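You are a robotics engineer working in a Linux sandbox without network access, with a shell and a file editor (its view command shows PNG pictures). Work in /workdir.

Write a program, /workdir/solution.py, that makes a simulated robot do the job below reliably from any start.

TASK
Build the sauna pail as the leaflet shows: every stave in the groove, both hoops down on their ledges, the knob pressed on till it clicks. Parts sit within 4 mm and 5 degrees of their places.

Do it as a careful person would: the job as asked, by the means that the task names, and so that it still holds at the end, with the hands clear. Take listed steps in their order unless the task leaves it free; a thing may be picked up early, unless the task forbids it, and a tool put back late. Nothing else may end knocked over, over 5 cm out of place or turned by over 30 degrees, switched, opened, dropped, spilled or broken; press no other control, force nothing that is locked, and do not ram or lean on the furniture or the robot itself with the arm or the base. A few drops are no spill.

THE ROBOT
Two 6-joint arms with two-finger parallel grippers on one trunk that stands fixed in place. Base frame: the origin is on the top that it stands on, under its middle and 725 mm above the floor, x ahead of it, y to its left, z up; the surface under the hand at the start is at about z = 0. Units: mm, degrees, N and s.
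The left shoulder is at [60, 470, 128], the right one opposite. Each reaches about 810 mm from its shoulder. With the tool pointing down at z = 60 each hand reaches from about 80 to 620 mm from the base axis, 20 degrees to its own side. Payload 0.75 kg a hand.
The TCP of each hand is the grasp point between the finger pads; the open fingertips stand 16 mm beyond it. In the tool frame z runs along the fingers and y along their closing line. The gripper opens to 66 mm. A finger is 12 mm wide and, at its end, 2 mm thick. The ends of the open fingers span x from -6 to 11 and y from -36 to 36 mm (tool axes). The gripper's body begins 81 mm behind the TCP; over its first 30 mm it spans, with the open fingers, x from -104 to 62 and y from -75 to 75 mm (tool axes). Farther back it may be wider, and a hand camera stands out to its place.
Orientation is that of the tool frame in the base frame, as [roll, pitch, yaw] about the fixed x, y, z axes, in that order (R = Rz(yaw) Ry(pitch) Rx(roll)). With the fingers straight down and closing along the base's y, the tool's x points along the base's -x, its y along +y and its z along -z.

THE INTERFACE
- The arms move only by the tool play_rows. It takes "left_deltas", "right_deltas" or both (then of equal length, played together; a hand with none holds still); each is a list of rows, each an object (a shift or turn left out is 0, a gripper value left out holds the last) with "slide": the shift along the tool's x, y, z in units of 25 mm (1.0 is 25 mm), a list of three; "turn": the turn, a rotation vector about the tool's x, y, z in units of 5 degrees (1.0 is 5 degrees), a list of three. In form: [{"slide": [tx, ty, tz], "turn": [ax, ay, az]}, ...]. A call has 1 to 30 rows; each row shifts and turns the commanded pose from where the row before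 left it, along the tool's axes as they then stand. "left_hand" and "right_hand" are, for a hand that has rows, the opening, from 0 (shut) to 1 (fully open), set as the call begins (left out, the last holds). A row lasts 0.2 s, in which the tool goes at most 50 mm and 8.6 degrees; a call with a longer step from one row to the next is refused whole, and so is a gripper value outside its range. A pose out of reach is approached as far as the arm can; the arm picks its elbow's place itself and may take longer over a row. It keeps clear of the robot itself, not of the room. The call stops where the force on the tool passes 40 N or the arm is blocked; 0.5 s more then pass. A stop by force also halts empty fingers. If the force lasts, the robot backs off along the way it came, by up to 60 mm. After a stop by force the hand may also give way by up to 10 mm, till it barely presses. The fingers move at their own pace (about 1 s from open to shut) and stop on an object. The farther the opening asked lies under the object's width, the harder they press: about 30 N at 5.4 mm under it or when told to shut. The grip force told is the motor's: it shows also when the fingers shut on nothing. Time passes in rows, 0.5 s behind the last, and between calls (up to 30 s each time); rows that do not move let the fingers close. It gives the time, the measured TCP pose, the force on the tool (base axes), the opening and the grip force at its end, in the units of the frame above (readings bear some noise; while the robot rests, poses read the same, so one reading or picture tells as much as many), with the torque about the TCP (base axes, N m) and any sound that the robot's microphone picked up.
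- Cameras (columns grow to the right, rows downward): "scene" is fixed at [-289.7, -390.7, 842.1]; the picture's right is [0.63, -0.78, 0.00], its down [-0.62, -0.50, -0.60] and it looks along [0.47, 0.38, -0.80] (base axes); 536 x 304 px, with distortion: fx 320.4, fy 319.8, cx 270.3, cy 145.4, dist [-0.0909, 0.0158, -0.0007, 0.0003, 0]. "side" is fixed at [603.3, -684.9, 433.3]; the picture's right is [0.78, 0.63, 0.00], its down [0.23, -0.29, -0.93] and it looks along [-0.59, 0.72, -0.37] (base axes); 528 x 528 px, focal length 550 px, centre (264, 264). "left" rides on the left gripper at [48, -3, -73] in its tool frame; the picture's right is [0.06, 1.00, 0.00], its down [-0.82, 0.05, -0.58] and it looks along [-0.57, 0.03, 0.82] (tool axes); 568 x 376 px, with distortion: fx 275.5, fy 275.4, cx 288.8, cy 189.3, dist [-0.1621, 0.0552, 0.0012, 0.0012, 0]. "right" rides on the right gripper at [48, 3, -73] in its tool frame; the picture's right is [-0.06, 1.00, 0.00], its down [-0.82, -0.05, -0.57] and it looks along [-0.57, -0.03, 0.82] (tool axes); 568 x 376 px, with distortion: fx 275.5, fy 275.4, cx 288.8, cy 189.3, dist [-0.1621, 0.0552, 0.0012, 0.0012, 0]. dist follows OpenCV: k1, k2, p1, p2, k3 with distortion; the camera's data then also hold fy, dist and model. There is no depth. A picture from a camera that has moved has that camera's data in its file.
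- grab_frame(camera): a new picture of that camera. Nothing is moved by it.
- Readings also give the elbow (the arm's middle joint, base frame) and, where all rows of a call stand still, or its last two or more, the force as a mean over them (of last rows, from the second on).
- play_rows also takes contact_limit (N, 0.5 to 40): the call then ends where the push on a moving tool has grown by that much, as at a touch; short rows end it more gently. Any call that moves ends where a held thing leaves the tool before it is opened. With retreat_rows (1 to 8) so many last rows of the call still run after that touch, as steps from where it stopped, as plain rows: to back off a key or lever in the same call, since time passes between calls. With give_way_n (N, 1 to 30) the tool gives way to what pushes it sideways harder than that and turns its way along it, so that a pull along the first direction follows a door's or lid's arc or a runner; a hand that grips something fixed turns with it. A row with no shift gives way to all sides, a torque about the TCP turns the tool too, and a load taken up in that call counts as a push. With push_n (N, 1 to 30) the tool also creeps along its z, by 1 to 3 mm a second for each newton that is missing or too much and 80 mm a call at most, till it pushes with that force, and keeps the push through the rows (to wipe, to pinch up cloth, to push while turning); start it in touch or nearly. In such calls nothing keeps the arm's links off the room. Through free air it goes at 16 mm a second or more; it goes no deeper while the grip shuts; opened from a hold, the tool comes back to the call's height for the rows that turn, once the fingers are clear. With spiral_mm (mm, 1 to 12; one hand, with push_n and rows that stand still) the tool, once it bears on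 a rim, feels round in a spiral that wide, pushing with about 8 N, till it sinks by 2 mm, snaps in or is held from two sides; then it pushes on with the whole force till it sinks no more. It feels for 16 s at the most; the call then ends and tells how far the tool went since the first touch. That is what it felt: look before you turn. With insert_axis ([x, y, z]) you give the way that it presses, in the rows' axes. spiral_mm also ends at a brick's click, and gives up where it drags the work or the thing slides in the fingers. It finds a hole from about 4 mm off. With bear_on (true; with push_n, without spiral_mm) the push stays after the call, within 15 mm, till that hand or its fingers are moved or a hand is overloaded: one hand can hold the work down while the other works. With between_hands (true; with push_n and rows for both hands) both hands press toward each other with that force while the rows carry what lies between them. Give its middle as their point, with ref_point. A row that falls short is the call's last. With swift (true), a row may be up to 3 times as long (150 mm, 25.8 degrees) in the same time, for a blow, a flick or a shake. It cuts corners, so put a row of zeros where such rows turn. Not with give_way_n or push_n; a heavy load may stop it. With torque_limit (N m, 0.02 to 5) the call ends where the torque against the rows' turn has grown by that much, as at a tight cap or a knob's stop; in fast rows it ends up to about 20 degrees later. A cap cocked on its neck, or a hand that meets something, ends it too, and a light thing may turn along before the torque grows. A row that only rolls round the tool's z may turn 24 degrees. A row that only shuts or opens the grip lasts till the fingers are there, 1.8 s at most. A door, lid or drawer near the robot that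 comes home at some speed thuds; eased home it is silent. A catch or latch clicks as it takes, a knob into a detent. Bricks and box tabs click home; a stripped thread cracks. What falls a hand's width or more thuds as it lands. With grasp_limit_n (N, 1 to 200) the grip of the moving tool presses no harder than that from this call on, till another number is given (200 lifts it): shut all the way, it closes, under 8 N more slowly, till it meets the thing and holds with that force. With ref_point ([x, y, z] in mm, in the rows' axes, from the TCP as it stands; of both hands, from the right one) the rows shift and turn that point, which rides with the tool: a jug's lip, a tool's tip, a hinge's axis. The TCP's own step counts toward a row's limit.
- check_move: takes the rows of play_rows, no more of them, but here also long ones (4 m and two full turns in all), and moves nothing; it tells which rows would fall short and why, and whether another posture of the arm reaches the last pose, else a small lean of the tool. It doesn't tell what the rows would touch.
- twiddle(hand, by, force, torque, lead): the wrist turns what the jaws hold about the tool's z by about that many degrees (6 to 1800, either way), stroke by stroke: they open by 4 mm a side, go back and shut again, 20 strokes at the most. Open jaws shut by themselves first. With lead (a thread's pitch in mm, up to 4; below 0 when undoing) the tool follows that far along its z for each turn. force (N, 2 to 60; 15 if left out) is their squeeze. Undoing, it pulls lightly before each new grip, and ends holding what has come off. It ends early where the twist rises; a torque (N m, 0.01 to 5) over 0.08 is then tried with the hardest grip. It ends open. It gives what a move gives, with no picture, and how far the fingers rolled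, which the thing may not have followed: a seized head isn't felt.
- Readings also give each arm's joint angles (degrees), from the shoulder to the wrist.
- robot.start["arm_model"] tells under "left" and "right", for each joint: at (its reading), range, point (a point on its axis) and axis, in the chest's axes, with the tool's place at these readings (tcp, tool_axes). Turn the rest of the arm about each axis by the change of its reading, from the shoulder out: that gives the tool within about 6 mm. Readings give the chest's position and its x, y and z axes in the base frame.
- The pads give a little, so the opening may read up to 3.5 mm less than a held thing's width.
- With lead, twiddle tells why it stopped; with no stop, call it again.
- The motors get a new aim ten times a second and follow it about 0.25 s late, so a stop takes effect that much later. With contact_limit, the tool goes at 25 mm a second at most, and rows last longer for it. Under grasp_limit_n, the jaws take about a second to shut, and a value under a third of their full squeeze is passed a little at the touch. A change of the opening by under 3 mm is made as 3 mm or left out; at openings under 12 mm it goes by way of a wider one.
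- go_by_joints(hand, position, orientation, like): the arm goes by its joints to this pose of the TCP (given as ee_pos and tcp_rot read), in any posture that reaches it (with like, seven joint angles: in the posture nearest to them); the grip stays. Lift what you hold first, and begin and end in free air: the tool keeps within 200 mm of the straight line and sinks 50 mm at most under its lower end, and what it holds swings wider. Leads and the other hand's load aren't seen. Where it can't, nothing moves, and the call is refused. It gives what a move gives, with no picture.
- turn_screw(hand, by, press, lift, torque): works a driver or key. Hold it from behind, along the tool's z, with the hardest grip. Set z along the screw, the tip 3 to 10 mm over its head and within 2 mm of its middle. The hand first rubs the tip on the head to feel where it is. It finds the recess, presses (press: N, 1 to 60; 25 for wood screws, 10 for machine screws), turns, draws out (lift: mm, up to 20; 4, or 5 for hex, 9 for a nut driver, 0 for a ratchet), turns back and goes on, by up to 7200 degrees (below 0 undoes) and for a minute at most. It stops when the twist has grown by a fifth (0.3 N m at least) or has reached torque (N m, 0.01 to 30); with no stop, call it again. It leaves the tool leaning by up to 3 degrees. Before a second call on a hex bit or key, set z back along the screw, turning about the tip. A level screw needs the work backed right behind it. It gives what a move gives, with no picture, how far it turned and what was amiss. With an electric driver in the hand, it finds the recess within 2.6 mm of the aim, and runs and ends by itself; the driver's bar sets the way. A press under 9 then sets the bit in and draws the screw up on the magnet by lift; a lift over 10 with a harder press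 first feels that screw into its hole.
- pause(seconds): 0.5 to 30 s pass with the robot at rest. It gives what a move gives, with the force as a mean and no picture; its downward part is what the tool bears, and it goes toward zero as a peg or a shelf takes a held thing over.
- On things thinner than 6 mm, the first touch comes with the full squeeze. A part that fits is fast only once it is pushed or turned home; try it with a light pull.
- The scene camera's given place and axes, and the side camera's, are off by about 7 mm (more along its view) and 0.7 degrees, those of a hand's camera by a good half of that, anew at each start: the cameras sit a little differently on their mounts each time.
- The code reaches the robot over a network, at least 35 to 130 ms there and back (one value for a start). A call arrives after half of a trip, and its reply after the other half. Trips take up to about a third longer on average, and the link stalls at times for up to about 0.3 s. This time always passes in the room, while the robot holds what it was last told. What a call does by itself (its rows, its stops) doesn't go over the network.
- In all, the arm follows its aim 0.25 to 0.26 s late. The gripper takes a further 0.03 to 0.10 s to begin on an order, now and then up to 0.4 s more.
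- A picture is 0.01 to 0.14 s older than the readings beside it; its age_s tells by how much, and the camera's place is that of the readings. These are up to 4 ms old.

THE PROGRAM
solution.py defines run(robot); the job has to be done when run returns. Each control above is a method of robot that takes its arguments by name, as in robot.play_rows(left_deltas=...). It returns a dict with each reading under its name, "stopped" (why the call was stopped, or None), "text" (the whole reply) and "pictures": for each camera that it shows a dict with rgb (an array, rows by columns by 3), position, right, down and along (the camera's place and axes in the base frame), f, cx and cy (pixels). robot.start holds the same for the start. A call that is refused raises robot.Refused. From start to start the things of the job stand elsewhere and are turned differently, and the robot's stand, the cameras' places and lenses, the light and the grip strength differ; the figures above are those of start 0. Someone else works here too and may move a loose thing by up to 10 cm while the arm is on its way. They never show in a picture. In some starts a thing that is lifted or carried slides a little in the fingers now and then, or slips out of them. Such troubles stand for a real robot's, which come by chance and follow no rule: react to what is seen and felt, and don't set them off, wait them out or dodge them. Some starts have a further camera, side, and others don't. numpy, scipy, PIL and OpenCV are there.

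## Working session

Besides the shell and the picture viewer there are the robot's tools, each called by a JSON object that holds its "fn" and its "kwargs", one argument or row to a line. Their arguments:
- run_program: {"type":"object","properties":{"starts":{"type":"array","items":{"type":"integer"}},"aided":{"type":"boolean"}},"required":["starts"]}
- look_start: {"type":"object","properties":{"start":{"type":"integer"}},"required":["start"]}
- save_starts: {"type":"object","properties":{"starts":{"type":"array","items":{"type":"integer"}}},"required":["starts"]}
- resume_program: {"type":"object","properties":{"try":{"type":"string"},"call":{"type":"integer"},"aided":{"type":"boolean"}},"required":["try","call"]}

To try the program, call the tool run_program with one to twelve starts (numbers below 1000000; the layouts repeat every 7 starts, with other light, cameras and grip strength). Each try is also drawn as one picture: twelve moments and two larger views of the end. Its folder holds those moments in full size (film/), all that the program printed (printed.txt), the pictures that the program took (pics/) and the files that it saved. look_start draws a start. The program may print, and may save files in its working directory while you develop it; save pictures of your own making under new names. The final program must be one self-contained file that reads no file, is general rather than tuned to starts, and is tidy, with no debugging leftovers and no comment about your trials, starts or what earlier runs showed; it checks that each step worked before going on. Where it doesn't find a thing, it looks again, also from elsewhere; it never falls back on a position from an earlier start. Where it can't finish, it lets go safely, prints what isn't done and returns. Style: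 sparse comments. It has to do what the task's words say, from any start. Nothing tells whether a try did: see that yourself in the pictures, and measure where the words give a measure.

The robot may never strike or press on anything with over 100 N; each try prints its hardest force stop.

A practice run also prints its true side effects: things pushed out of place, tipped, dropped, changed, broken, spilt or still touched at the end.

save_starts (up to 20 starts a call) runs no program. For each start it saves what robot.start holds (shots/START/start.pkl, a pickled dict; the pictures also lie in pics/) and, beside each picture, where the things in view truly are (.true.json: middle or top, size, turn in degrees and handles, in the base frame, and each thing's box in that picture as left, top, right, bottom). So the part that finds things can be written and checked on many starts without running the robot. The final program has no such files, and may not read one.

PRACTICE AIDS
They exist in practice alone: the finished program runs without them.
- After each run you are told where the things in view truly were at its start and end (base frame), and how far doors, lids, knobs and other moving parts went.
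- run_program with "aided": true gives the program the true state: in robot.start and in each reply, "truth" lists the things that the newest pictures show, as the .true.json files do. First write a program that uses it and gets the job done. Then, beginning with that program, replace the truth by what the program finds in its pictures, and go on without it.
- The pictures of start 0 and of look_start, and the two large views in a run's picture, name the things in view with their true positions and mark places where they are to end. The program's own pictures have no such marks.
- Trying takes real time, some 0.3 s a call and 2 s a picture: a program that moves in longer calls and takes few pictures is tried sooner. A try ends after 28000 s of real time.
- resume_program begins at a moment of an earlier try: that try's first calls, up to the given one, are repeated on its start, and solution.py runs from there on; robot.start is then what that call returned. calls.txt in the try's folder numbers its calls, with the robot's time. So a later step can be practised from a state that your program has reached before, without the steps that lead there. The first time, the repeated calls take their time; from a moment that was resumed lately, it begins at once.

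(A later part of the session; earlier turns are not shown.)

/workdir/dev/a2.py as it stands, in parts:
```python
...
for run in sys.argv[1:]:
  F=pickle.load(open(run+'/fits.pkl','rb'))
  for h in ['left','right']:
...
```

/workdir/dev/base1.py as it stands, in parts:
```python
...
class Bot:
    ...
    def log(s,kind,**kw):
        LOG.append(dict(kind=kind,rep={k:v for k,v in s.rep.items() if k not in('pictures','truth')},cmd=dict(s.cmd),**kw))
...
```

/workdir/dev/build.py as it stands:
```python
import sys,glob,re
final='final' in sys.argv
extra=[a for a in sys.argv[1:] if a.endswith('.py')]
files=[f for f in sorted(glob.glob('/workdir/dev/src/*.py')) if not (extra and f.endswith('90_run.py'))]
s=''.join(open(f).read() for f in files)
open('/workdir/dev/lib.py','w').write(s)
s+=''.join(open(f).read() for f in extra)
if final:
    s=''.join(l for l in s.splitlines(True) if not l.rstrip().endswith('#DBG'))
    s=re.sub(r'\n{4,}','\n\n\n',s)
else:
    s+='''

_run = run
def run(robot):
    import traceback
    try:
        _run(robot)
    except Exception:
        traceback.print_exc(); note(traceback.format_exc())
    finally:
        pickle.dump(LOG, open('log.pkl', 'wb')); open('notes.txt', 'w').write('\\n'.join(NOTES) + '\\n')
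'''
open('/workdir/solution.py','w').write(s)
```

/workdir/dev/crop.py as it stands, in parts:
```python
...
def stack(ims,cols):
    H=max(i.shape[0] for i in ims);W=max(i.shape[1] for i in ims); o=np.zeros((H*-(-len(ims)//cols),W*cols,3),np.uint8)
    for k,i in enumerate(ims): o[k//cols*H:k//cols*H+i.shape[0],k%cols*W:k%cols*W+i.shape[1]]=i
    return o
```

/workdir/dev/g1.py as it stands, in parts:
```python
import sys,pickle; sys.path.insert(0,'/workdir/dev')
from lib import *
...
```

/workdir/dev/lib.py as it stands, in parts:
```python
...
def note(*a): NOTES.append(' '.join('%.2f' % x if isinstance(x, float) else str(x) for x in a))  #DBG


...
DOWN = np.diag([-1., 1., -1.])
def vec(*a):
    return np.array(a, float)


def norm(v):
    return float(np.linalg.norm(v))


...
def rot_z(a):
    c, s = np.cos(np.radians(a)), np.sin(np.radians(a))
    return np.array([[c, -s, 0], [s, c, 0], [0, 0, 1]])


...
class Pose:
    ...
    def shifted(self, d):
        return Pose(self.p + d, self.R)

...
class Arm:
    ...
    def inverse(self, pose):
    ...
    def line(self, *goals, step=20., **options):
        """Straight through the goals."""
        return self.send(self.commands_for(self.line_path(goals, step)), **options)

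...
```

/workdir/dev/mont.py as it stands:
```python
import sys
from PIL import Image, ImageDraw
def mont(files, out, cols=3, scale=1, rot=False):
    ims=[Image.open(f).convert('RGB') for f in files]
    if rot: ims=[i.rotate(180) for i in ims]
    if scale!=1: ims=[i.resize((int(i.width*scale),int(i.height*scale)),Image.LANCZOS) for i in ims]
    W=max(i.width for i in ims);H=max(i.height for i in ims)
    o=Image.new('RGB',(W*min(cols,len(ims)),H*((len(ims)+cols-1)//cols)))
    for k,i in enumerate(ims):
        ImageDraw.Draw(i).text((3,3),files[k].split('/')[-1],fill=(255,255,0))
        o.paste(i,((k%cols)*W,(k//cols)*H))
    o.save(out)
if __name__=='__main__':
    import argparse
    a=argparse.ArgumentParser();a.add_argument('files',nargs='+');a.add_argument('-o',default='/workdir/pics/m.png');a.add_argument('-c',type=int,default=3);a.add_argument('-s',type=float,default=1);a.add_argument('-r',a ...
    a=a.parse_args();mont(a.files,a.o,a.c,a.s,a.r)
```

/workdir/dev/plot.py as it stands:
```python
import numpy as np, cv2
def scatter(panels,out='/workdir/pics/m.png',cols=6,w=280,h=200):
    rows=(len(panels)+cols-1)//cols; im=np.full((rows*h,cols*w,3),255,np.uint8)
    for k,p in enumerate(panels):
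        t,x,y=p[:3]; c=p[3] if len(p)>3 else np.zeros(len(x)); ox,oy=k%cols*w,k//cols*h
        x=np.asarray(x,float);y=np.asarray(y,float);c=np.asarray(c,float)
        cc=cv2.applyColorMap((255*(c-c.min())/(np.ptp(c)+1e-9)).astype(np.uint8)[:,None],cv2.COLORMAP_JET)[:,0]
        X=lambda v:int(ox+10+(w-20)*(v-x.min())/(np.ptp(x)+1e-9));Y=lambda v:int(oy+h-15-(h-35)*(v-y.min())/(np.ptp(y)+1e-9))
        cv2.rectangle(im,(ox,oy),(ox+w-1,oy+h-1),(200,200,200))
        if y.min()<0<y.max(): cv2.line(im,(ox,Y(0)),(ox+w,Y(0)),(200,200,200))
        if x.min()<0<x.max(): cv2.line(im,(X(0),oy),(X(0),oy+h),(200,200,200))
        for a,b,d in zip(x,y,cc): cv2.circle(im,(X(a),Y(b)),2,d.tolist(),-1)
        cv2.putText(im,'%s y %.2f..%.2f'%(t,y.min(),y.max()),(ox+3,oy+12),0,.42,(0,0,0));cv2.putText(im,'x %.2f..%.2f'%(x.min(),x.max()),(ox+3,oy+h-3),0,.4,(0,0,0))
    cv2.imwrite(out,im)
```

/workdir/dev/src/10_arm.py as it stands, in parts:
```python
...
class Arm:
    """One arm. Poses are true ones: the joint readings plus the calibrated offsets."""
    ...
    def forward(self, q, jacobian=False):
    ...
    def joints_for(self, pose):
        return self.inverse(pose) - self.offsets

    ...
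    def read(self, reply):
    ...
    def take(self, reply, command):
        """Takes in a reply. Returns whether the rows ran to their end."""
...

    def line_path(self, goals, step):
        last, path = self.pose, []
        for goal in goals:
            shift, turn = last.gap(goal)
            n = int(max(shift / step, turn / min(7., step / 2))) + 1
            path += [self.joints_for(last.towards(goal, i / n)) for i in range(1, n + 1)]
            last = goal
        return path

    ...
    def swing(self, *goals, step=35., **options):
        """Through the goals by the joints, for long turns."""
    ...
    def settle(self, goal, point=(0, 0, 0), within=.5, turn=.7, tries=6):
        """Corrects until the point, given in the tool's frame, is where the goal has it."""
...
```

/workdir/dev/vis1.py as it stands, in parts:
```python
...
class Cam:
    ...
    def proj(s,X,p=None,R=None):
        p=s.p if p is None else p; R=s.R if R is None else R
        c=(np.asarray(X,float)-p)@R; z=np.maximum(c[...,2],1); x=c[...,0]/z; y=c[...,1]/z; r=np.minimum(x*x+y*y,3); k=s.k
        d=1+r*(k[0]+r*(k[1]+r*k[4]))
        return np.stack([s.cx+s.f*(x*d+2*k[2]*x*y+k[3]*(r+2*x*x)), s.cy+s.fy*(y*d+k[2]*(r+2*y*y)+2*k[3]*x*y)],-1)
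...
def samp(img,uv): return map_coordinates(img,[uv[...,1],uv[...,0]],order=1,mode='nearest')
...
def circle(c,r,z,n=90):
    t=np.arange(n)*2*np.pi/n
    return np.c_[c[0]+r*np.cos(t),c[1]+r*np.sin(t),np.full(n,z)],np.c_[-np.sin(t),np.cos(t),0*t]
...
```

View /workdir/pics/m.png

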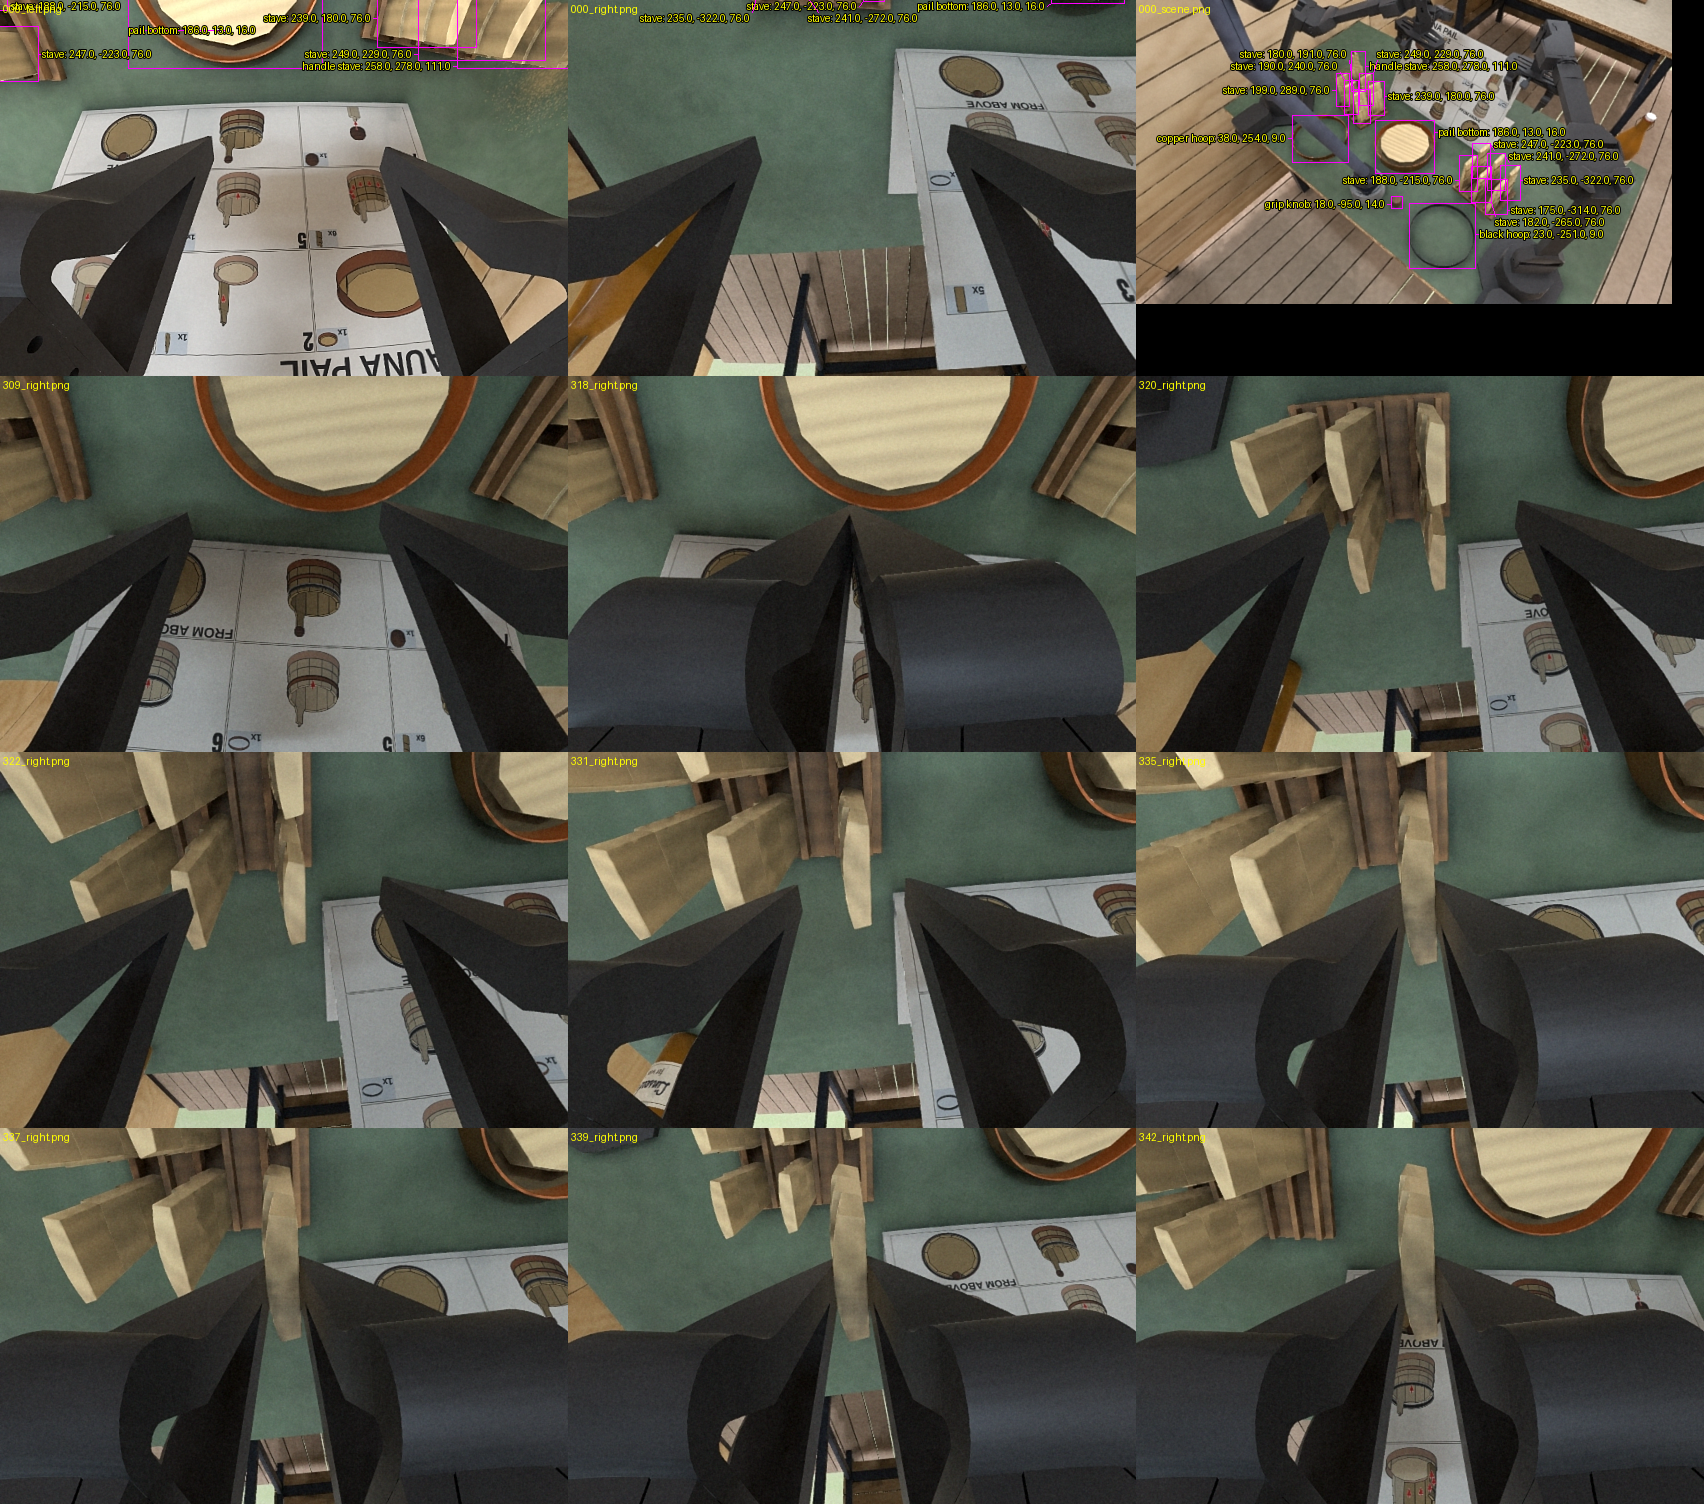

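```bash
cd /workdir; ls runs/004_start0/pics/*.png | wc -l; python3 dev/mont.py runs/004_start0/pics/*_{left,right}.png -c 6 -s 0.5
```

```text
60
```

View /workdir/pics/m.png

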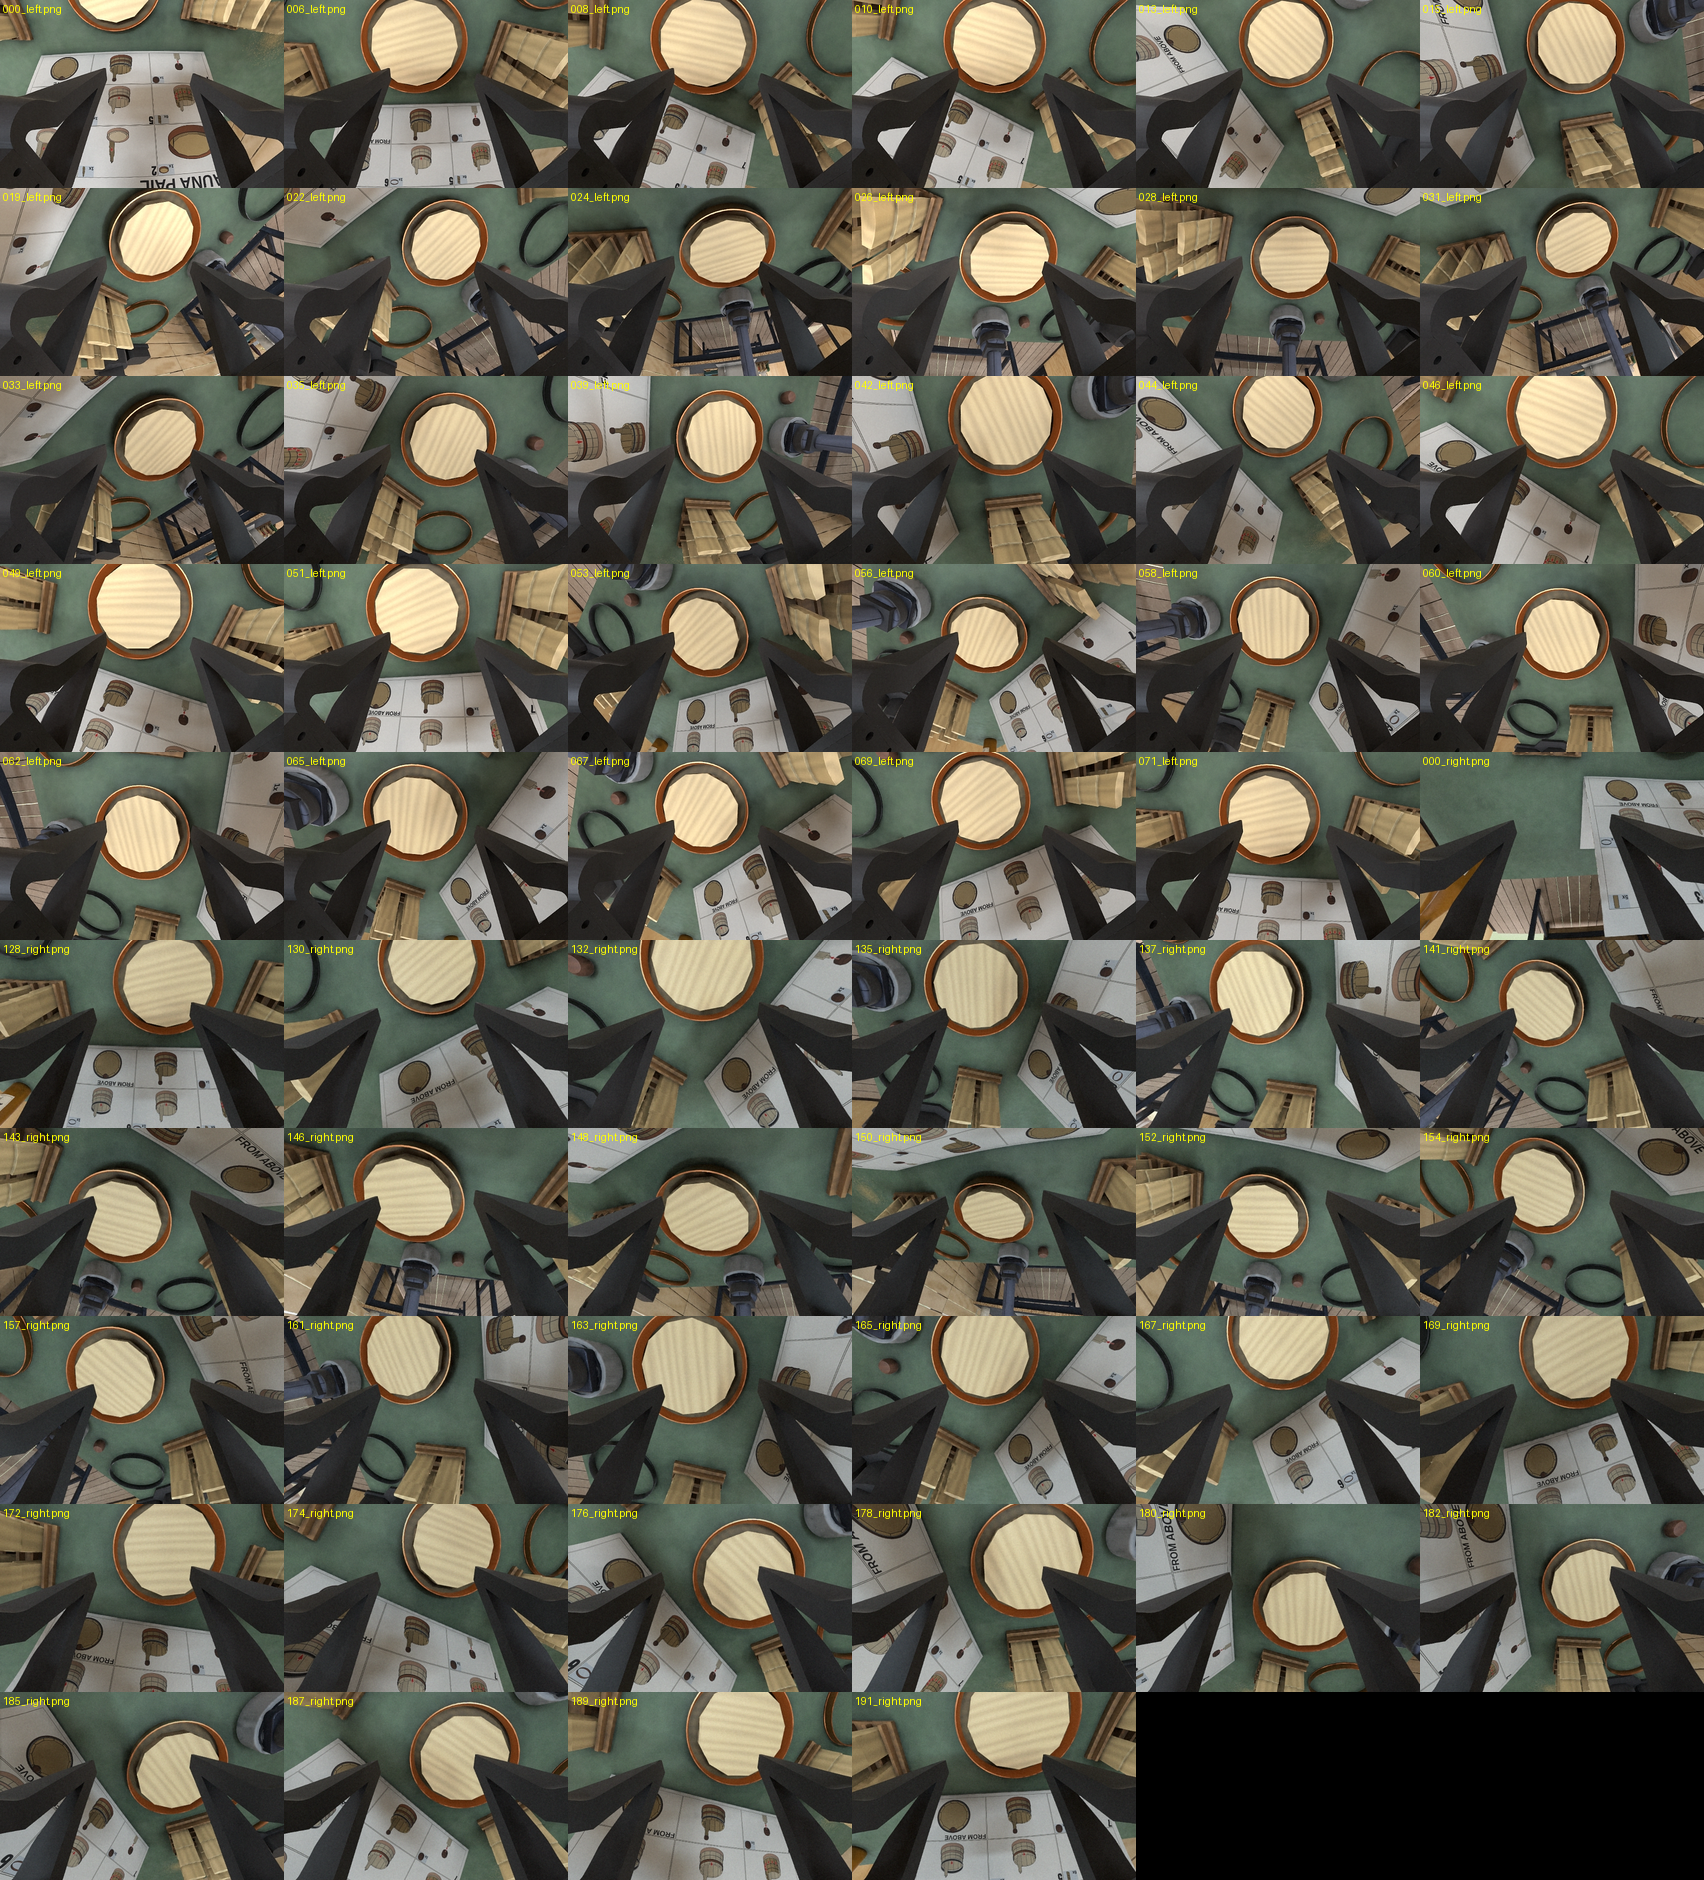

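```bash
cd /workdir; cat > dev/g2.py <<'E'
import sys,pickle; sys.path.insert(0,'/workdir/dev')
from vis1 import *
r=np.arange(62,102,.1); z=np.arange(40,-4,-.1); Rr,Z=np.meshgrid(r,z)
acc=np.zeros(Rr.shape); n=0; lines=[]
for run in ['runs/004_start0','runs/004_start2']:
  for f in pickle.load(open(run+'/fits.pkl','rb')):
    cam=Cam(f['e']['pic']); p,R=f['fit'][:2]; c=np.array([*f['c'][:2],28.])
    p=c+(p-c)*74.3/76
    g=np.log(cam.rgb.astype(np.float32)+12)
    for k in range(12):
        t=np.radians(f['yaw']+30*k); e=np.array([np.cos(t),np.sin(t),0]); u=np.array([-e[1],e[0],0])
        rel=p-[c[0],c[1],0]; cr,cz=rel@e,rel[2]
        # profile along the z=20 line
        s=np.arange(35,135,.1)
        X=np.array([c[0],c[1],20])+s[:,None,None]*e+np.linspace(-4,4,7)[None,:,None]*u
        uv=cam.proj(X,p,R)
        ok=((uv[...,0]>1)&(uv[...,0]<566)&(uv[...,1]>1)&(uv[...,1]<374)).all(1)
        pr=np.stack([samp(g[...,j],uv).mean(1) for j in range(3)],1)
        pr=cv2.GaussianBlur(pr[:,None].astype(np.float32),(1,0),sigmaX=.01,sigmaY=2)[:,0]
        d=np.linalg.norm(np.gradient(pr,axis=0),axis=1)*ok
        pk=[i for i in range(3,len(s)-3) if d[i]==d[max(0,i-6):i+7].max() and d[i]>.008 and ok[i-3] and ok[i+3]]
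        for i in pk:
            sl=(cr-s[i])/(cz-20); lines.append((s[i],sl,d[i]))
pickle.dump(lines,open('/tmp/lines.pkl','wb'))
L=np.array(lines); print(len(L))
im=np.full((900,1500,3),255,np.uint8)
for s,sl,d in L:
    x=int((s-55)*25); y=int(450-sl*400); v=int(np.clip(200-d*3000,0,200))
    cv2.circle(im,(x,y),1,(v,v,v),-1)
for s in range(55,115,5): cv2.line(im,((s-55)*25,0),((s-55)*25,900),(255,200,200)); cv2.putText(im,str(s),((s-55)*25,12),0,.4,(255,0,0))
for sl in np.arange(-1,1.1,.25): cv2.line(im,(0,int(450-sl*400)),(1500,int(450-sl*400)),(255,200,200)); cv2.putText(im,'%.2f'%sl,(0,int(450-sl*400)),0,.4,(255,0,0))
cv2.imwrite('pics/m.png',im)
E
python3 dev/g2.py
```

```text
7020
```

View /workdir/pics/m.png

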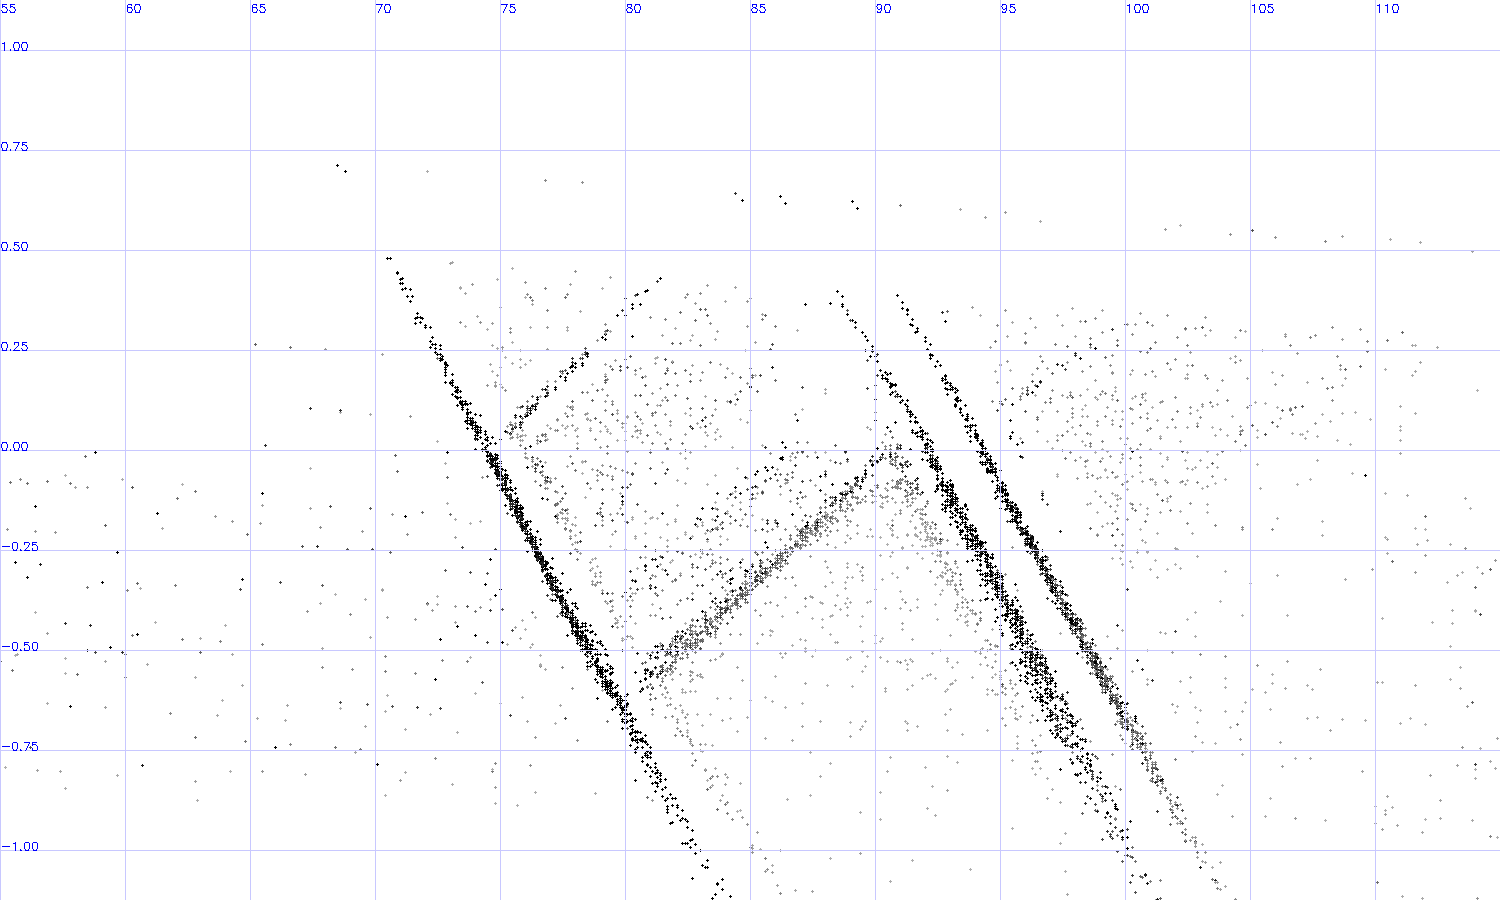

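```bash
cd /workdir; python3 - <<'E'
s=open('dev/src/10_arm.py').read()
s=s.replace('''    def line_path(self''','''    def jump(self, goal):
        """By the robot's own planner, after which the commanded pose is known exactly."""
        q = self.joints_for(goal)
        command = self.forward(q)
        reply = self.robot.go_by_joints(
            hand=self.name, position=command.p.tolist(), like=np.insert(q, 2, 0).tolist(),
            orientation=Rotation.from_matrix(command.R).as_euler('xyz', degrees=True).tolist())
        return self.take(reply, command)

    def line_path(self''')
open('dev/src/10_arm.py','w').write(s)
E
cat > dev/x2.py <<'E'

def run(robot):
    L,R=Arm(robot,'left'),Arm(robot,'right')
    L.jump(Pose((250,200,290),DOWN)); R.jump(Pose((250,-200,260),DOWN))
    rng=np.random.default_rng(0)
    R.swing(Pose((200,-60,200),DOWN))
    for i in range(16):
        g=Pose((rng.uniform(180,270),rng.uniform(-70,20),rng.uniform(130,170)),rot_z(rng.uniform(-40,40))@DOWN)
        R.swing(g.shifted(vec(0,0,25))); R.line(g,step=8); note('target',g.p); R.settle(g,(0,0,110),within=.3,turn=.5)
        for k in range(4):
            g=g.shifted(vec(0,0,-2)+rng.uniform(-.5,.5,3)*[1,1,0]); note('small'); R.settle(g,(0,0,110),tries=1,within=.01)
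E
python3 dev/build.py dev/x2.py
```

```text
(no output)
```

{"fn": "run_program", "kwargs": {
  "starts": [0],
  "aided": true
}}

```text
start 0: the program ran to its end; ended at 209 s after 191 calls; force stops 0; side effects: none; picture: runs/009_start0/film.png
truly, at the start (base frame, mm): pail bottom middle [186.0, 13.0, 16.0], turned -77.0 degrees; handle stave middle [258.0, 278.0, 111.0], turned -101.0 degrees; stave middle [249.0, 229.0, 76.0], turned -101.0 degrees; stave middle [239.0, 180.0, 76.0], turned -101.0 degrees; stave middle [199.0, 289.0, 76.0], turned -101.0 degrees; stave middle [190.0, 240.0, 76.0], turned -101.0 degrees; stave middle [180.0, 191.0, 76.0], turned -101.0 degrees; stave middle [247.0, -223.0, 76.0], turned -97.0 degrees; stave middle [241.0, -272.0, 76.0], turned -97.0 degrees; stave middle [235.0, -322.0, 76.0], turned -97.0 degrees; stave middle [188.0, -215.0, 76.0], turned -97.0 degrees; stave middle [182.0, -265.0, 76.0], turned -97.0 degrees; stave middle [175.0, -314.0, 76.0], turned -97.0 degrees; copper hoop middle [38.0, 254.0, 9.0], turned -89.0 degrees; black hoop middle [23.0, -251.0, 9.0], turned -84.0 degrees; grip knob middle [18.0, -95.0, 14.0], turned -94.0 degrees
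truly, at the end (base frame, mm): pail bottom middle [186.0, 13.0, 16.0], turned -77.0 degrees; handle stave middle [258.0, 278.0, 111.0], turned -101.0 degrees; stave middle [249.0, 229.0, 76.0], turned -101.0 degrees; stave middle [239.0, 180.0, 76.0], turned -101.0 degrees; stave middle [199.0, 289.0, 76.0], turned -101.0 degrees; stave middle [190.0, 240.0, 76.0], turned -101.0 degrees; stave middle [180.0, 191.0, 76.0], turned -101.0 degrees; stave middle [247.0, -223.0, 76.0], turned -97.0 degrees; stave middle [241.0, -272.0, 76.0], turned -97.0 degrees; stave middle [235.0, -322.0, 76.0], turned -97.0 degrees; stave middle [188.0, -215.0, 76.0], turned -97.0 degrees; stave middle [182.0, -265.0, 76.0], turned -97.0 degrees; stave middle [175.0, -314.0, 76.0], turned -97.0 degrees; copper hoop middle [38.0, 254.0, 9.0], turned -89.0 degrees; black hoop middle [23.0, -251.0, 9.0], turned -84.0 degrees; grip knob middle [18.0, -95.0, 14.0], turned -94.0 degrees
```

```bash
cd /workdir; head -90 runs/009_start0/notes.txt; python3 - <<'E'
import pickle
L=pickle.load(open('/workdir/runs/009_start0/log.pkl','rb'))
print(L[0]['rep']['text']); print(L[5]['rep']['text'])
E
```

```text
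target [237.33 -45.72 131.64]
     settle 0 [-0.67 -0.36 -1.75] [ 0.05  0.2   0.04  0.02  0.   -0.04]
     settle 1 [-0.74  0.32  1.63] [ 0.08 -0.19 -0.02  0.04  0.08 -0.02]
     settle 2 [-0.91  0.87  1.55] [ 0.07 -0.2   0.01  0.12 -0.02 -0.03]
     settle 3 [-1.01  0.05  0.22] [ 0.05 -0.01 -0.02  0.1   0.09 -0.04]
     settle 4 [ 0.49 -0.31 -0.02] [-0.03  0.04 -0.06 -0.07  0.07 -0.02]
     settle 5 [ 1.12  1.08 -0.27] [-0.03  0.09 -0.09 -0.07 -0.19 -0.02]
     settle 6 [ 0.33  0.37 -0.45] [-0.02  0.12 -0.1   0.   -0.01 -0.02]
small
     settle 0 [ 0.64  0.78 -2.45] [-0.04  0.29  0.02  0.   -0.3  -0.04]
     settle 1 [ 0.33 -0.52 -1.76] [-0.07  0.15  0.11  0.01 -0.12 -0.05]
small
     settle 0 [ 0.56 -0.47 -3.76] [-0.09  0.25  0.34  0.01 -0.45 -0.07]
     settle 1 [-0.4  -1.85  0.64] [-0.06 -0.2   0.18  0.03  0.2  -0.06]
small
     settle 0 [-0.08 -2.34 -1.36] [-0.12 -0.18  0.55  0.03 -0.19 -0.12]
     settle 1 [0.85 0.51 2.07] [-0.1  -0.17 -0.14  0.04  0.08 -0.06]
small
     settle 0 [0.38 0.74 0.07] [-0.04 -0.08  0.11  0.04 -0.26  0.  ]
     settle 1 [0.38 0.95 0.03] [-0.03 -0.05  0.07  0.04 -0.25  0.  ]
target [257.69 -21.27 141.99]
     settle 0 [-0.85 -0.6  -1.92] [ 0.06  0.22  0.   -0.    0.09  0.18]
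     settle 1 [0.71 1.47 1.67] [-0.02  0.05 -0.4   0.01  0.11  0.19]
     settle 2 [1.06 1.8  3.9 ] [-0.05 -0.33 -0.21  0.04 -0.05  0.17]
     settle 3 [0.11 0.63 2.6 ] [-0.05 -0.35  0.07  0.1  -0.08 -0.23]
     settle 4 [ 0.15  0.38 -1.34] [-0.07  0.3  -0.23  0.12  0.08 -0.24]
     settle 5 [ 0.38  0.92 -1.33] [-0.02  0.3  -0.23  0.03 -0.02  0.29]
     settle 6 [0.29 0.81 0.88] [-0.   -0.01 -0.16  0.02  0.02  0.2 ]
small
     settle 0 [-0.18  0.44 -1.12] [ 0.03 -0.09  0.36  0.02 -0.42  0.23]
     settle 1 [-0.7   0.1  -1.31] [ 0.24 -0.06  0.35 -0.26 -0.33  0.1 ]
small
     settle 0 [-0.55  0.21 -3.31] [ 0.23  0.02  0.6  -0.26 -0.66  0.09]
     settle 1 [-1.63 -0.12  0.01] [ 0.21  0.02 -0.04 -0.06  0.18  0.02]
small
     settle 0 [-1.13  0.36 -1.99] [ 0.18  0.21  0.04 -0.06 -0.09 -0.01]
     settle 1 [ 0.42  0.18 -0.02] [-0.05  0.22 -0.36  0.03  0.26 -0.23]
small
     settle 0 [ 0.57  0.37 -2.02] [-0.06  0.32 -0.13  0.03 -0.06 -0.24]
     settle 1 [0.77 1.12 1.16] [-0.08 -0.05 -0.15  0.08 -0.07 -0.25]
target [192.16  -5.07 151.01]
     settle 0 [-0.15 -1.46  0.32] [-0.05 -0.02 -0.03  0.04  0.31  0.17]
     settle 1 [-0.   -1.08  0.83] [-0.06 -0.03 -0.11  0.04  0.32  0.17]
     settle 2 [1.08 2.69 1.81] [-0.04 -0.14 -0.12  0.01 -0.36 -0.17]
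     settle 3 [0.52 0.16 0.71] [-0.08 -0.02 -0.1   0.04  0.06 -0.19]
     settle 4 [ 0.37 -0.03  0.29] [-0.04 -0.01 -0.05 -0.01  0.04 -0.22]
     settle 5 [ 0.04  0.19 -0.3 ] [ 0.04  0.07 -0.06 -0.06  0.01  0.37]
small
     settle 0 [ 0.03  0.58 -2.3 ] [ 0.05  0.19  0.13 -0.06 -0.3   0.39]
     settle 1 [ 0.03 -0.39 -1.19] [ 0.06  0.21 -0.11 -0.11  0.13 -0.01]
small
     settle 0 [-0.11 -0.32 -3.19] [ 0.07  0.25  0.2  -0.11 -0.23  0.01]
     settle 1 [-0.19 -0.33 -1.48] [-0.04  0.19 -0.03  0.08  0.04 -0.11]
small
     settle 0 [-0.09 -0.49 -3.48] [-0.06  0.2   0.34  0.08 -0.33 -0.12]
     settle 1 [0.11 0.33 0.72] [-0.03 -0.13  0.08  0.04 -0.11 -0.11]
small
     settle 0 [ 0.5   0.05 -1.28] [-0.08 -0.13  0.45  0.04 -0.49 -0.16]
     settle 1 [0.87 0.08 0.02] [-0.1  -0.12  0.2   0.   -0.23  0.28]
target [187.56   4.94 161.48]
     settle 0 [0.13 0.23 1.48] [-0.08  0.16 -0.54  0.11  0.46 -0.1 ]
     settle 1 [0.23 2.06 1.21] [ 0.05  0.15 -0.48 -0.02  0.07  0.01]
     settle 2 [ 0.1   0.78 -0.79] [ 0.06  0.13 -0.07 -0.07 -0.11  0.37]
     settle 3 [-0.23 -0.86 -0.6 ] [ 0.07  0.01  0.09 -0.11  0.07  0.07]
     settle 4 [0.11 0.28 0.89] [ 0.04 -0.04 -0.11 -0.07  0.06  0.11]
     settle 5 [0.28 0.73 1.29] [ 0.04 -0.06 -0.15 -0.07  0.03  0.1 ]
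     settle 6 [-0.42  1.31  1.09] [-0.02 -0.08 -0.08  0.17 -0.11 -0.43]
small
     settle 0 [-0.05  0.87 -0.91] [-0.08 -0.15  0.41  0.17 -0.54 -0.48]
     settle 1 [0.26 1.   0.79] [-0.02 -0.02 -0.12  0.03 -0.06  0.05]
small
     settle 0 [-0.09  0.95 -1.21] [ 0.02 -0.04  0.29  0.03 -0.45  0.09]
     settle 1 [-1.13 -0.18 -0.54] [ 0.03  0.    0.1   0.15 -0.01  0.09]
small
     settle 0 [-1.4  -0.63 -2.54] [ 0.05 -0.1   0.65  0.15 -0.46  0.11]
     settle 1 [-0.71  0.64  1.69] [ 0.04 -0.04 -0.26  0.09  0.2   0.01]
small
     settle 0 [-1.01  0.23 -0.31] [ 0.07 -0.13  0.27  0.09 -0.24  0.03]
     settle 1 [ 0.25 -0.41 -0.5 ] [ 0.03 -0.13  0.31 -0.11 -0.23  0.01]
target [206.88  -9.52 137.98]
     settle 0 [-2.26 -1.48 -1.81] [ 0.14 -0.08  0.47  0.09 -0.11  0.  ]
     settle 1 [-1.66  0.95  1.35] [ 0.14 -0.13 -0.05  0.12  0.02  0.2 ]
     settle 2 [0.05 0.15 0.87] [-0.   -0.09 -0.02  0.    0.02  0.14]
     settle 3 [-0.07 -0.93 -0.44] [-0.01 -0.04  0.15 -0.02  0.01  0.13]
     settle 4 [-0.06 -1.22 -0.74] [-0.04 -0.02  0.17  0.    0.03  0.12]
     settle 5 [ 0.02 -1.22 -0.94] [-0.06  0.04  0.11  0.02  0.08 -0.39]
     settle 6 [1.29 0.66 0.27] [-0.04  0.04 -0.12 -0.13 -0.07 -0.07]
small
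     settle 0 [ 1.15  0.26 -1.73] [-0.04  0.    0.33 -0.13 -0.48 -0.07]
     settle 1 [ 1.11  0.7  -0.71] [-0.02 -0.12  0.33 -0.12 -0.51 -0.01]
clock: 1.6
left_ee_pos: [252.4, 195.7, 280.2]
left_tcp_rot: [178.3, -1.2, -179.8]
left_force: [7.0, -12.2, 8.4]
left_ft_torque: [0.35, 0.16, 0.01]
left_width: 66.0
left_finger_force: 0.0
left_joint angles: [54.9, -2.5, 0.0, 83.0, 0.1, 101.6, 55.1]
left_elbow: [87.1, 432.1, 430.1]
right_ee_pos: [341.1, -242.8, 265.0]
right_tcp_rot: [-179.5, -0.4, 180.0]
right_force: [1.0, 0.9, 0.6]
right_ft_torque: [0.02, 0.02, 0.0]
right_width: 66.0
right_finger_force: 0.1
right_joint angles: [39.0, 1.2, 0.0, 81.5, -0.1, 97.9, 38.9]
right_elbow: [111.0, -429.0, 426.9]
chest position: [-0.0, -0.2, 128.1]
chest axes: [[1.0, 0.0, 0.0], [0.0, 1.0, 0.0], [0.0, 0.0, 1.0]]
clock: 9.2
left_ee_pos: [252.2, 196.9, 279.9]
left_tcp_rot: [178.4, -1.2, -179.7]
left_force: [4.7, -7.9, 4.2]
left_ft_torque: [0.26, 0.08, 0.04]
left_width: 66.0
left_finger_force: 0.1
left_joint angles: [54.8, -2.7, 0.0, 83.3, 0.1, 101.5, 55.0]
left_elbow: [86.0, 433.0, 431.1]
right_ee_pos: [238.1, -45.8, 130.0]
right_tcp_rot: [-179.9, 0.1, 141.2]
right_force: [-1.4, -2.5, 2.1]
right_ft_torque: [-0.05, 0.04, -0.01]
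right_width: 66.0
right_finger_force: 0.2
right_joint angles: [67.3, 21.6, 0.0, 79.0, 0.0, 79.5, 106.0]
right_elbow: [124.1, -317.0, 384.9]
right joints allow a turn about the tool's z of: [60.0, -280.0]
chest position: [-0.0, -0.2, 128.1]
chest axes: [[1.0, 0.0, 0.0], [0.0, 1.0, 0.0], [0.0, 0.0, 1.0]]
```

```bash
cd /workdir; cat > dev/a7.py <<'E'
import sys,pickle; sys.path.insert(0,'/workdir/dev')
from lib import *
from plot import scatter
class Fake:
    def __init__(s,n): s.start=pickle.load(open('/workdir/shots/%d/start.pkl'%n,'rb'))
if __name__=='__main__':
    L=pickle.load(open(sys.argv[1]+'/log.pkl','rb')); A=Arm(Fake(0),'right')
    E=[e for e in L if e['kind']=='move' and e['h']=='right']
    Q=np.array([e['q'] for e in E]); C=np.array([A.inverse(Pose(*e['cmd'])) for e in E])
    dC=np.diff(C,axis=0); dQ=np.diff(Q,axis=0); k=abs(dC).max(1)<4; lag=Q-C
    P=[('dq vs dc %d'%j,dC[k,j],dQ[k,j],lag[:-1][k,j]) for j in range(6)]
    P+=[('dq vs dc-lag %d'%j,(dC-lag[:-1])[k,j],dQ[k,j],np.sign(dC[k,j].round(3))) for j in range(6)]
    P+=[('lag vs dq %d'%j,dQ[k,j],lag[1:][k,j],Q[1:][k,1]) for j in range(6)]
    scatter(P,w=300,h=300)
    for i in range(4,40): print((C[i]-C[i-1]).round(2),(Q[i]-Q[i-1]).round(2),lag[i].round(2))
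E
python3 dev/a7.py runs/009_start0
```

```text
[ 0.07  0.22 -0.    0.    0.    0.  ] [-0.03  0.39  0.05 -0.02 -0.08 -0.01] [ 0.01  0.17  0.17  0.06 -0.03 -0.16]
[ 0.1  -2.17 -0.    0.    0.1   0.  ] [ 0.01  0.   -0.02 -0.08  0.11  0.01] [-0.08  2.35  0.14 -0.02 -0.03 -0.15]
[ 0.09 -0.22 -0.    0.14  0.    0.  ] [ 0.02 -0.18  0.03  0.01 -0.12  0.01] [-0.15  2.38  0.17 -0.14 -0.15 -0.14]
[ 0.07  0.    0.    0.12  0.11 -0.2 ] [ 0.08 -0.05  0.04  0.17  0.02 -0.03] [-0.15  2.33  0.21 -0.1  -0.24  0.04]
[ 0.   -0.   -0.5  -0.09  0.09  0.  ] [ 0.   -0.05  0.03  0.01  0.26  0.  ] [-0.15  2.28  0.74 -0.   -0.07  0.04]
[ 0.    2.03 -0.11 -0.09 -0.21  0.  ] [-0.   -0.03  0.01 -0.08 -0.18  0.  ] [-0.15  0.23  0.86  0.02 -0.04  0.04]
[ 0.    0.31 -0.   -0.   -0.32  0.  ] [ 0.03  0.14 -0.09 -0.   -0.19  0.01] [-0.12  0.06  0.77  0.01  0.1   0.05]
[-0.21  0.27  0.81  0.   -0.47 -0.09] [-0.03  0.45  0.16 -0.02 -0.65 -0.01] [ 0.06  0.23  0.12 -0.01 -0.08  0.14]
[-0.14 -2.11  0.57 -0.   -0.21 -0.14] [-0.02 -0.02  0.7  -0.01 -0.27 -0.06] [ 0.18  2.33  0.24 -0.02 -0.14  0.22]
[ 0.   -0.1   0.13  0.06 -0.28 -0.  ] [-0.01 -0.03  0.04 -0.   -0.   -0.  ] [ 0.17  2.39  0.15 -0.09  0.13  0.22]
[ -1.06   7.62 -17.74   0.06  11.81 -33.5 ] [ -1.2    5.16 -16.7    0.14  11.12 -33.41] [ 0.03 -0.07  1.2  -0.   -0.56  0.31]
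[ 0.29  0.24  5.03 -0.21 -4.95  0.  ] [ 0.05  0.34  3.98 -0.09 -4.44 -0.32] [-0.2   0.02  0.15  0.11 -0.04 -0.01]
[ 0.08  0.24 -0.    0.    0.11  0.2 ] [ 0.08  0.18  0.4  -0.01 -0.02 -0.01] [-0.21 -0.05  0.55  0.1  -0.18 -0.23]
[ 0.    0.07 -0.5  -0.    0.13  0.21] [ 0.04  0.38 -0.19 -0.02  0.16  0.02] [-0.17  0.26  0.86  0.07 -0.15 -0.42]
[-0.22 -2.35 -0.23 -0.   -0.07  0.19] [-0.01  0.02 -0.28 -0.07  0.03  0.4 ] [ 0.05  2.62  0.81  0.01 -0.05 -0.22]
[-0.07 -0.37  0.58  0.12 -0.1  -0.46] [ 0.02 -0.64  0.3  -0.01 -0.16  0.01] [ 0.14  2.35  0.53 -0.13 -0.11  0.26]
[-0.09  2.25 -0.35  0.14  0.1  -0.26] [-0.05  0.   -0.    0.08  0.11 -0.53] [ 0.17  0.09  0.88 -0.18 -0.11 -0.01]
[ 0.    0.32 -0.25 -0.    0.    0.31] [-0.01  0.3  -0.07  0.01 -0.04  0.09] [ 0.16  0.08  1.06 -0.17 -0.15 -0.23]
[ 0.   -2.28  1.12 -0.   -0.44  0.25] [-0.22 -0.03  0.01  0.28 -0.09  0.13] [-0.05  2.33 -0.05  0.11  0.19 -0.36]
[ 0.25  0.    0.62 -0.28 -0.68  0.11] [ 0.03 -0.    0.64 -0.2  -0.83  0.07] [-0.28  2.33 -0.03  0.19  0.04 -0.39]
[ 0.2   2.15  0.   -0.08 -0.11 -0.  ] [ 0.23 -0.01  0.4  -0.09 -0.35  0.22] [-0.25  0.17  0.36  0.19 -0.2  -0.18]
[-0.31  0.34 -0.42 -0.   -0.08 -0.43] [ 0.02  0.36  0.02 -0.05  0.    0.01] [ 0.08  0.2   0.8   0.13 -0.11  0.27]
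[ 8.06 -4.41 -4.64  0.29  6.77 17.12] [ 7.79 -2.16 -4.   -0.03  6.35 16.74] [-0.19  2.45  1.45 -0.18 -0.54 -0.11]
[ 0.    2.33  5.15 -0.01 -5.   -0.32] [ 0.11  0.13  3.88  0.07 -4.72 -0.25] [-0.09  0.25  0.18 -0.1  -0.26 -0.03]
[-0.07  0.    0.    0.    0.33  0.19] [ 0.    0.01  0.08  0.   -0.01  0.  ] [-0.01  0.26  0.26 -0.1  -0.6  -0.22]
[-0.08  0.   -0.5   0.    0.34  0.19] [-0.02  0.11  0.01  0.03  0.68  0.34] [ 0.06  0.37  0.77 -0.07 -0.26 -0.07]
[-0.06 -2.01 -0.14 -0.   -0.52 -0.19] [ 0.04 -0.12 -0.02 -0.03 -0.42  0.02] [ 0.16  2.26  0.89 -0.11 -0.16  0.15]
[-0.1   0.   -0.12  0.06  0.08 -0.21] [-0.04 -0.02 -0.05  0.05  0.02  0.03] [ 0.22  2.25  0.96 -0.12 -0.22  0.39]
[ 0.    0.   -0.07 -0.   -0.   -0.24] [-0.08 -0.08  0.02  0.06  0.03 -0.59] [ 0.14  2.17  1.04 -0.07 -0.19  0.03]
[ 0.18  1.98  0.87 -0.08 -0.32  0.41] [-0.   -0.02  0.25  0.05 -0.43  0.4 ] [-0.05  0.17  0.41  0.07 -0.3   0.03]
[ 0.09  0.27  0.32 -0.13 -0.43 -0.  ] [ 0.12  0.06  0.23 -0.19 -0.27  0.12] [-0.02 -0.04  0.33  0.   -0.14  0.14]
[-0.08  0.22  0.36  0.1  -0.35 -0.14] [-0.03  0.33  0.26  0.04 -0.23 -0.02] [ 0.03  0.07  0.23 -0.06 -0.02  0.27]
[-0.1  -2.3   0.47  0.06 -0.51 -0.18] [ 0.02 -0.    0.25  0.04 -0.25 -0.44] [ 0.14  2.37  0.02 -0.08  0.24  0.01]
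[  1.06   3.82 -11.86   0.     9.74   7.01] [  0.9    1.7  -11.16  -0.08   9.46   6.95] [-0.01  0.25  0.72 -0.16 -0.05 -0.05]
[-0.29 -2.33  5.69  0.02 -5.21 -0.35] [-0.05 -0.32  5.66 -0.03 -5.58 -0.02] [ 0.23  2.26  0.69 -0.21 -0.41  0.27]
[-0.1   2.02 -0.56  0.13  0.48 -0.12] [-0.13  0.   -0.05  0.13  0.39 -0.11] [ 0.2   0.24  1.19 -0.21 -0.51  0.28]
```

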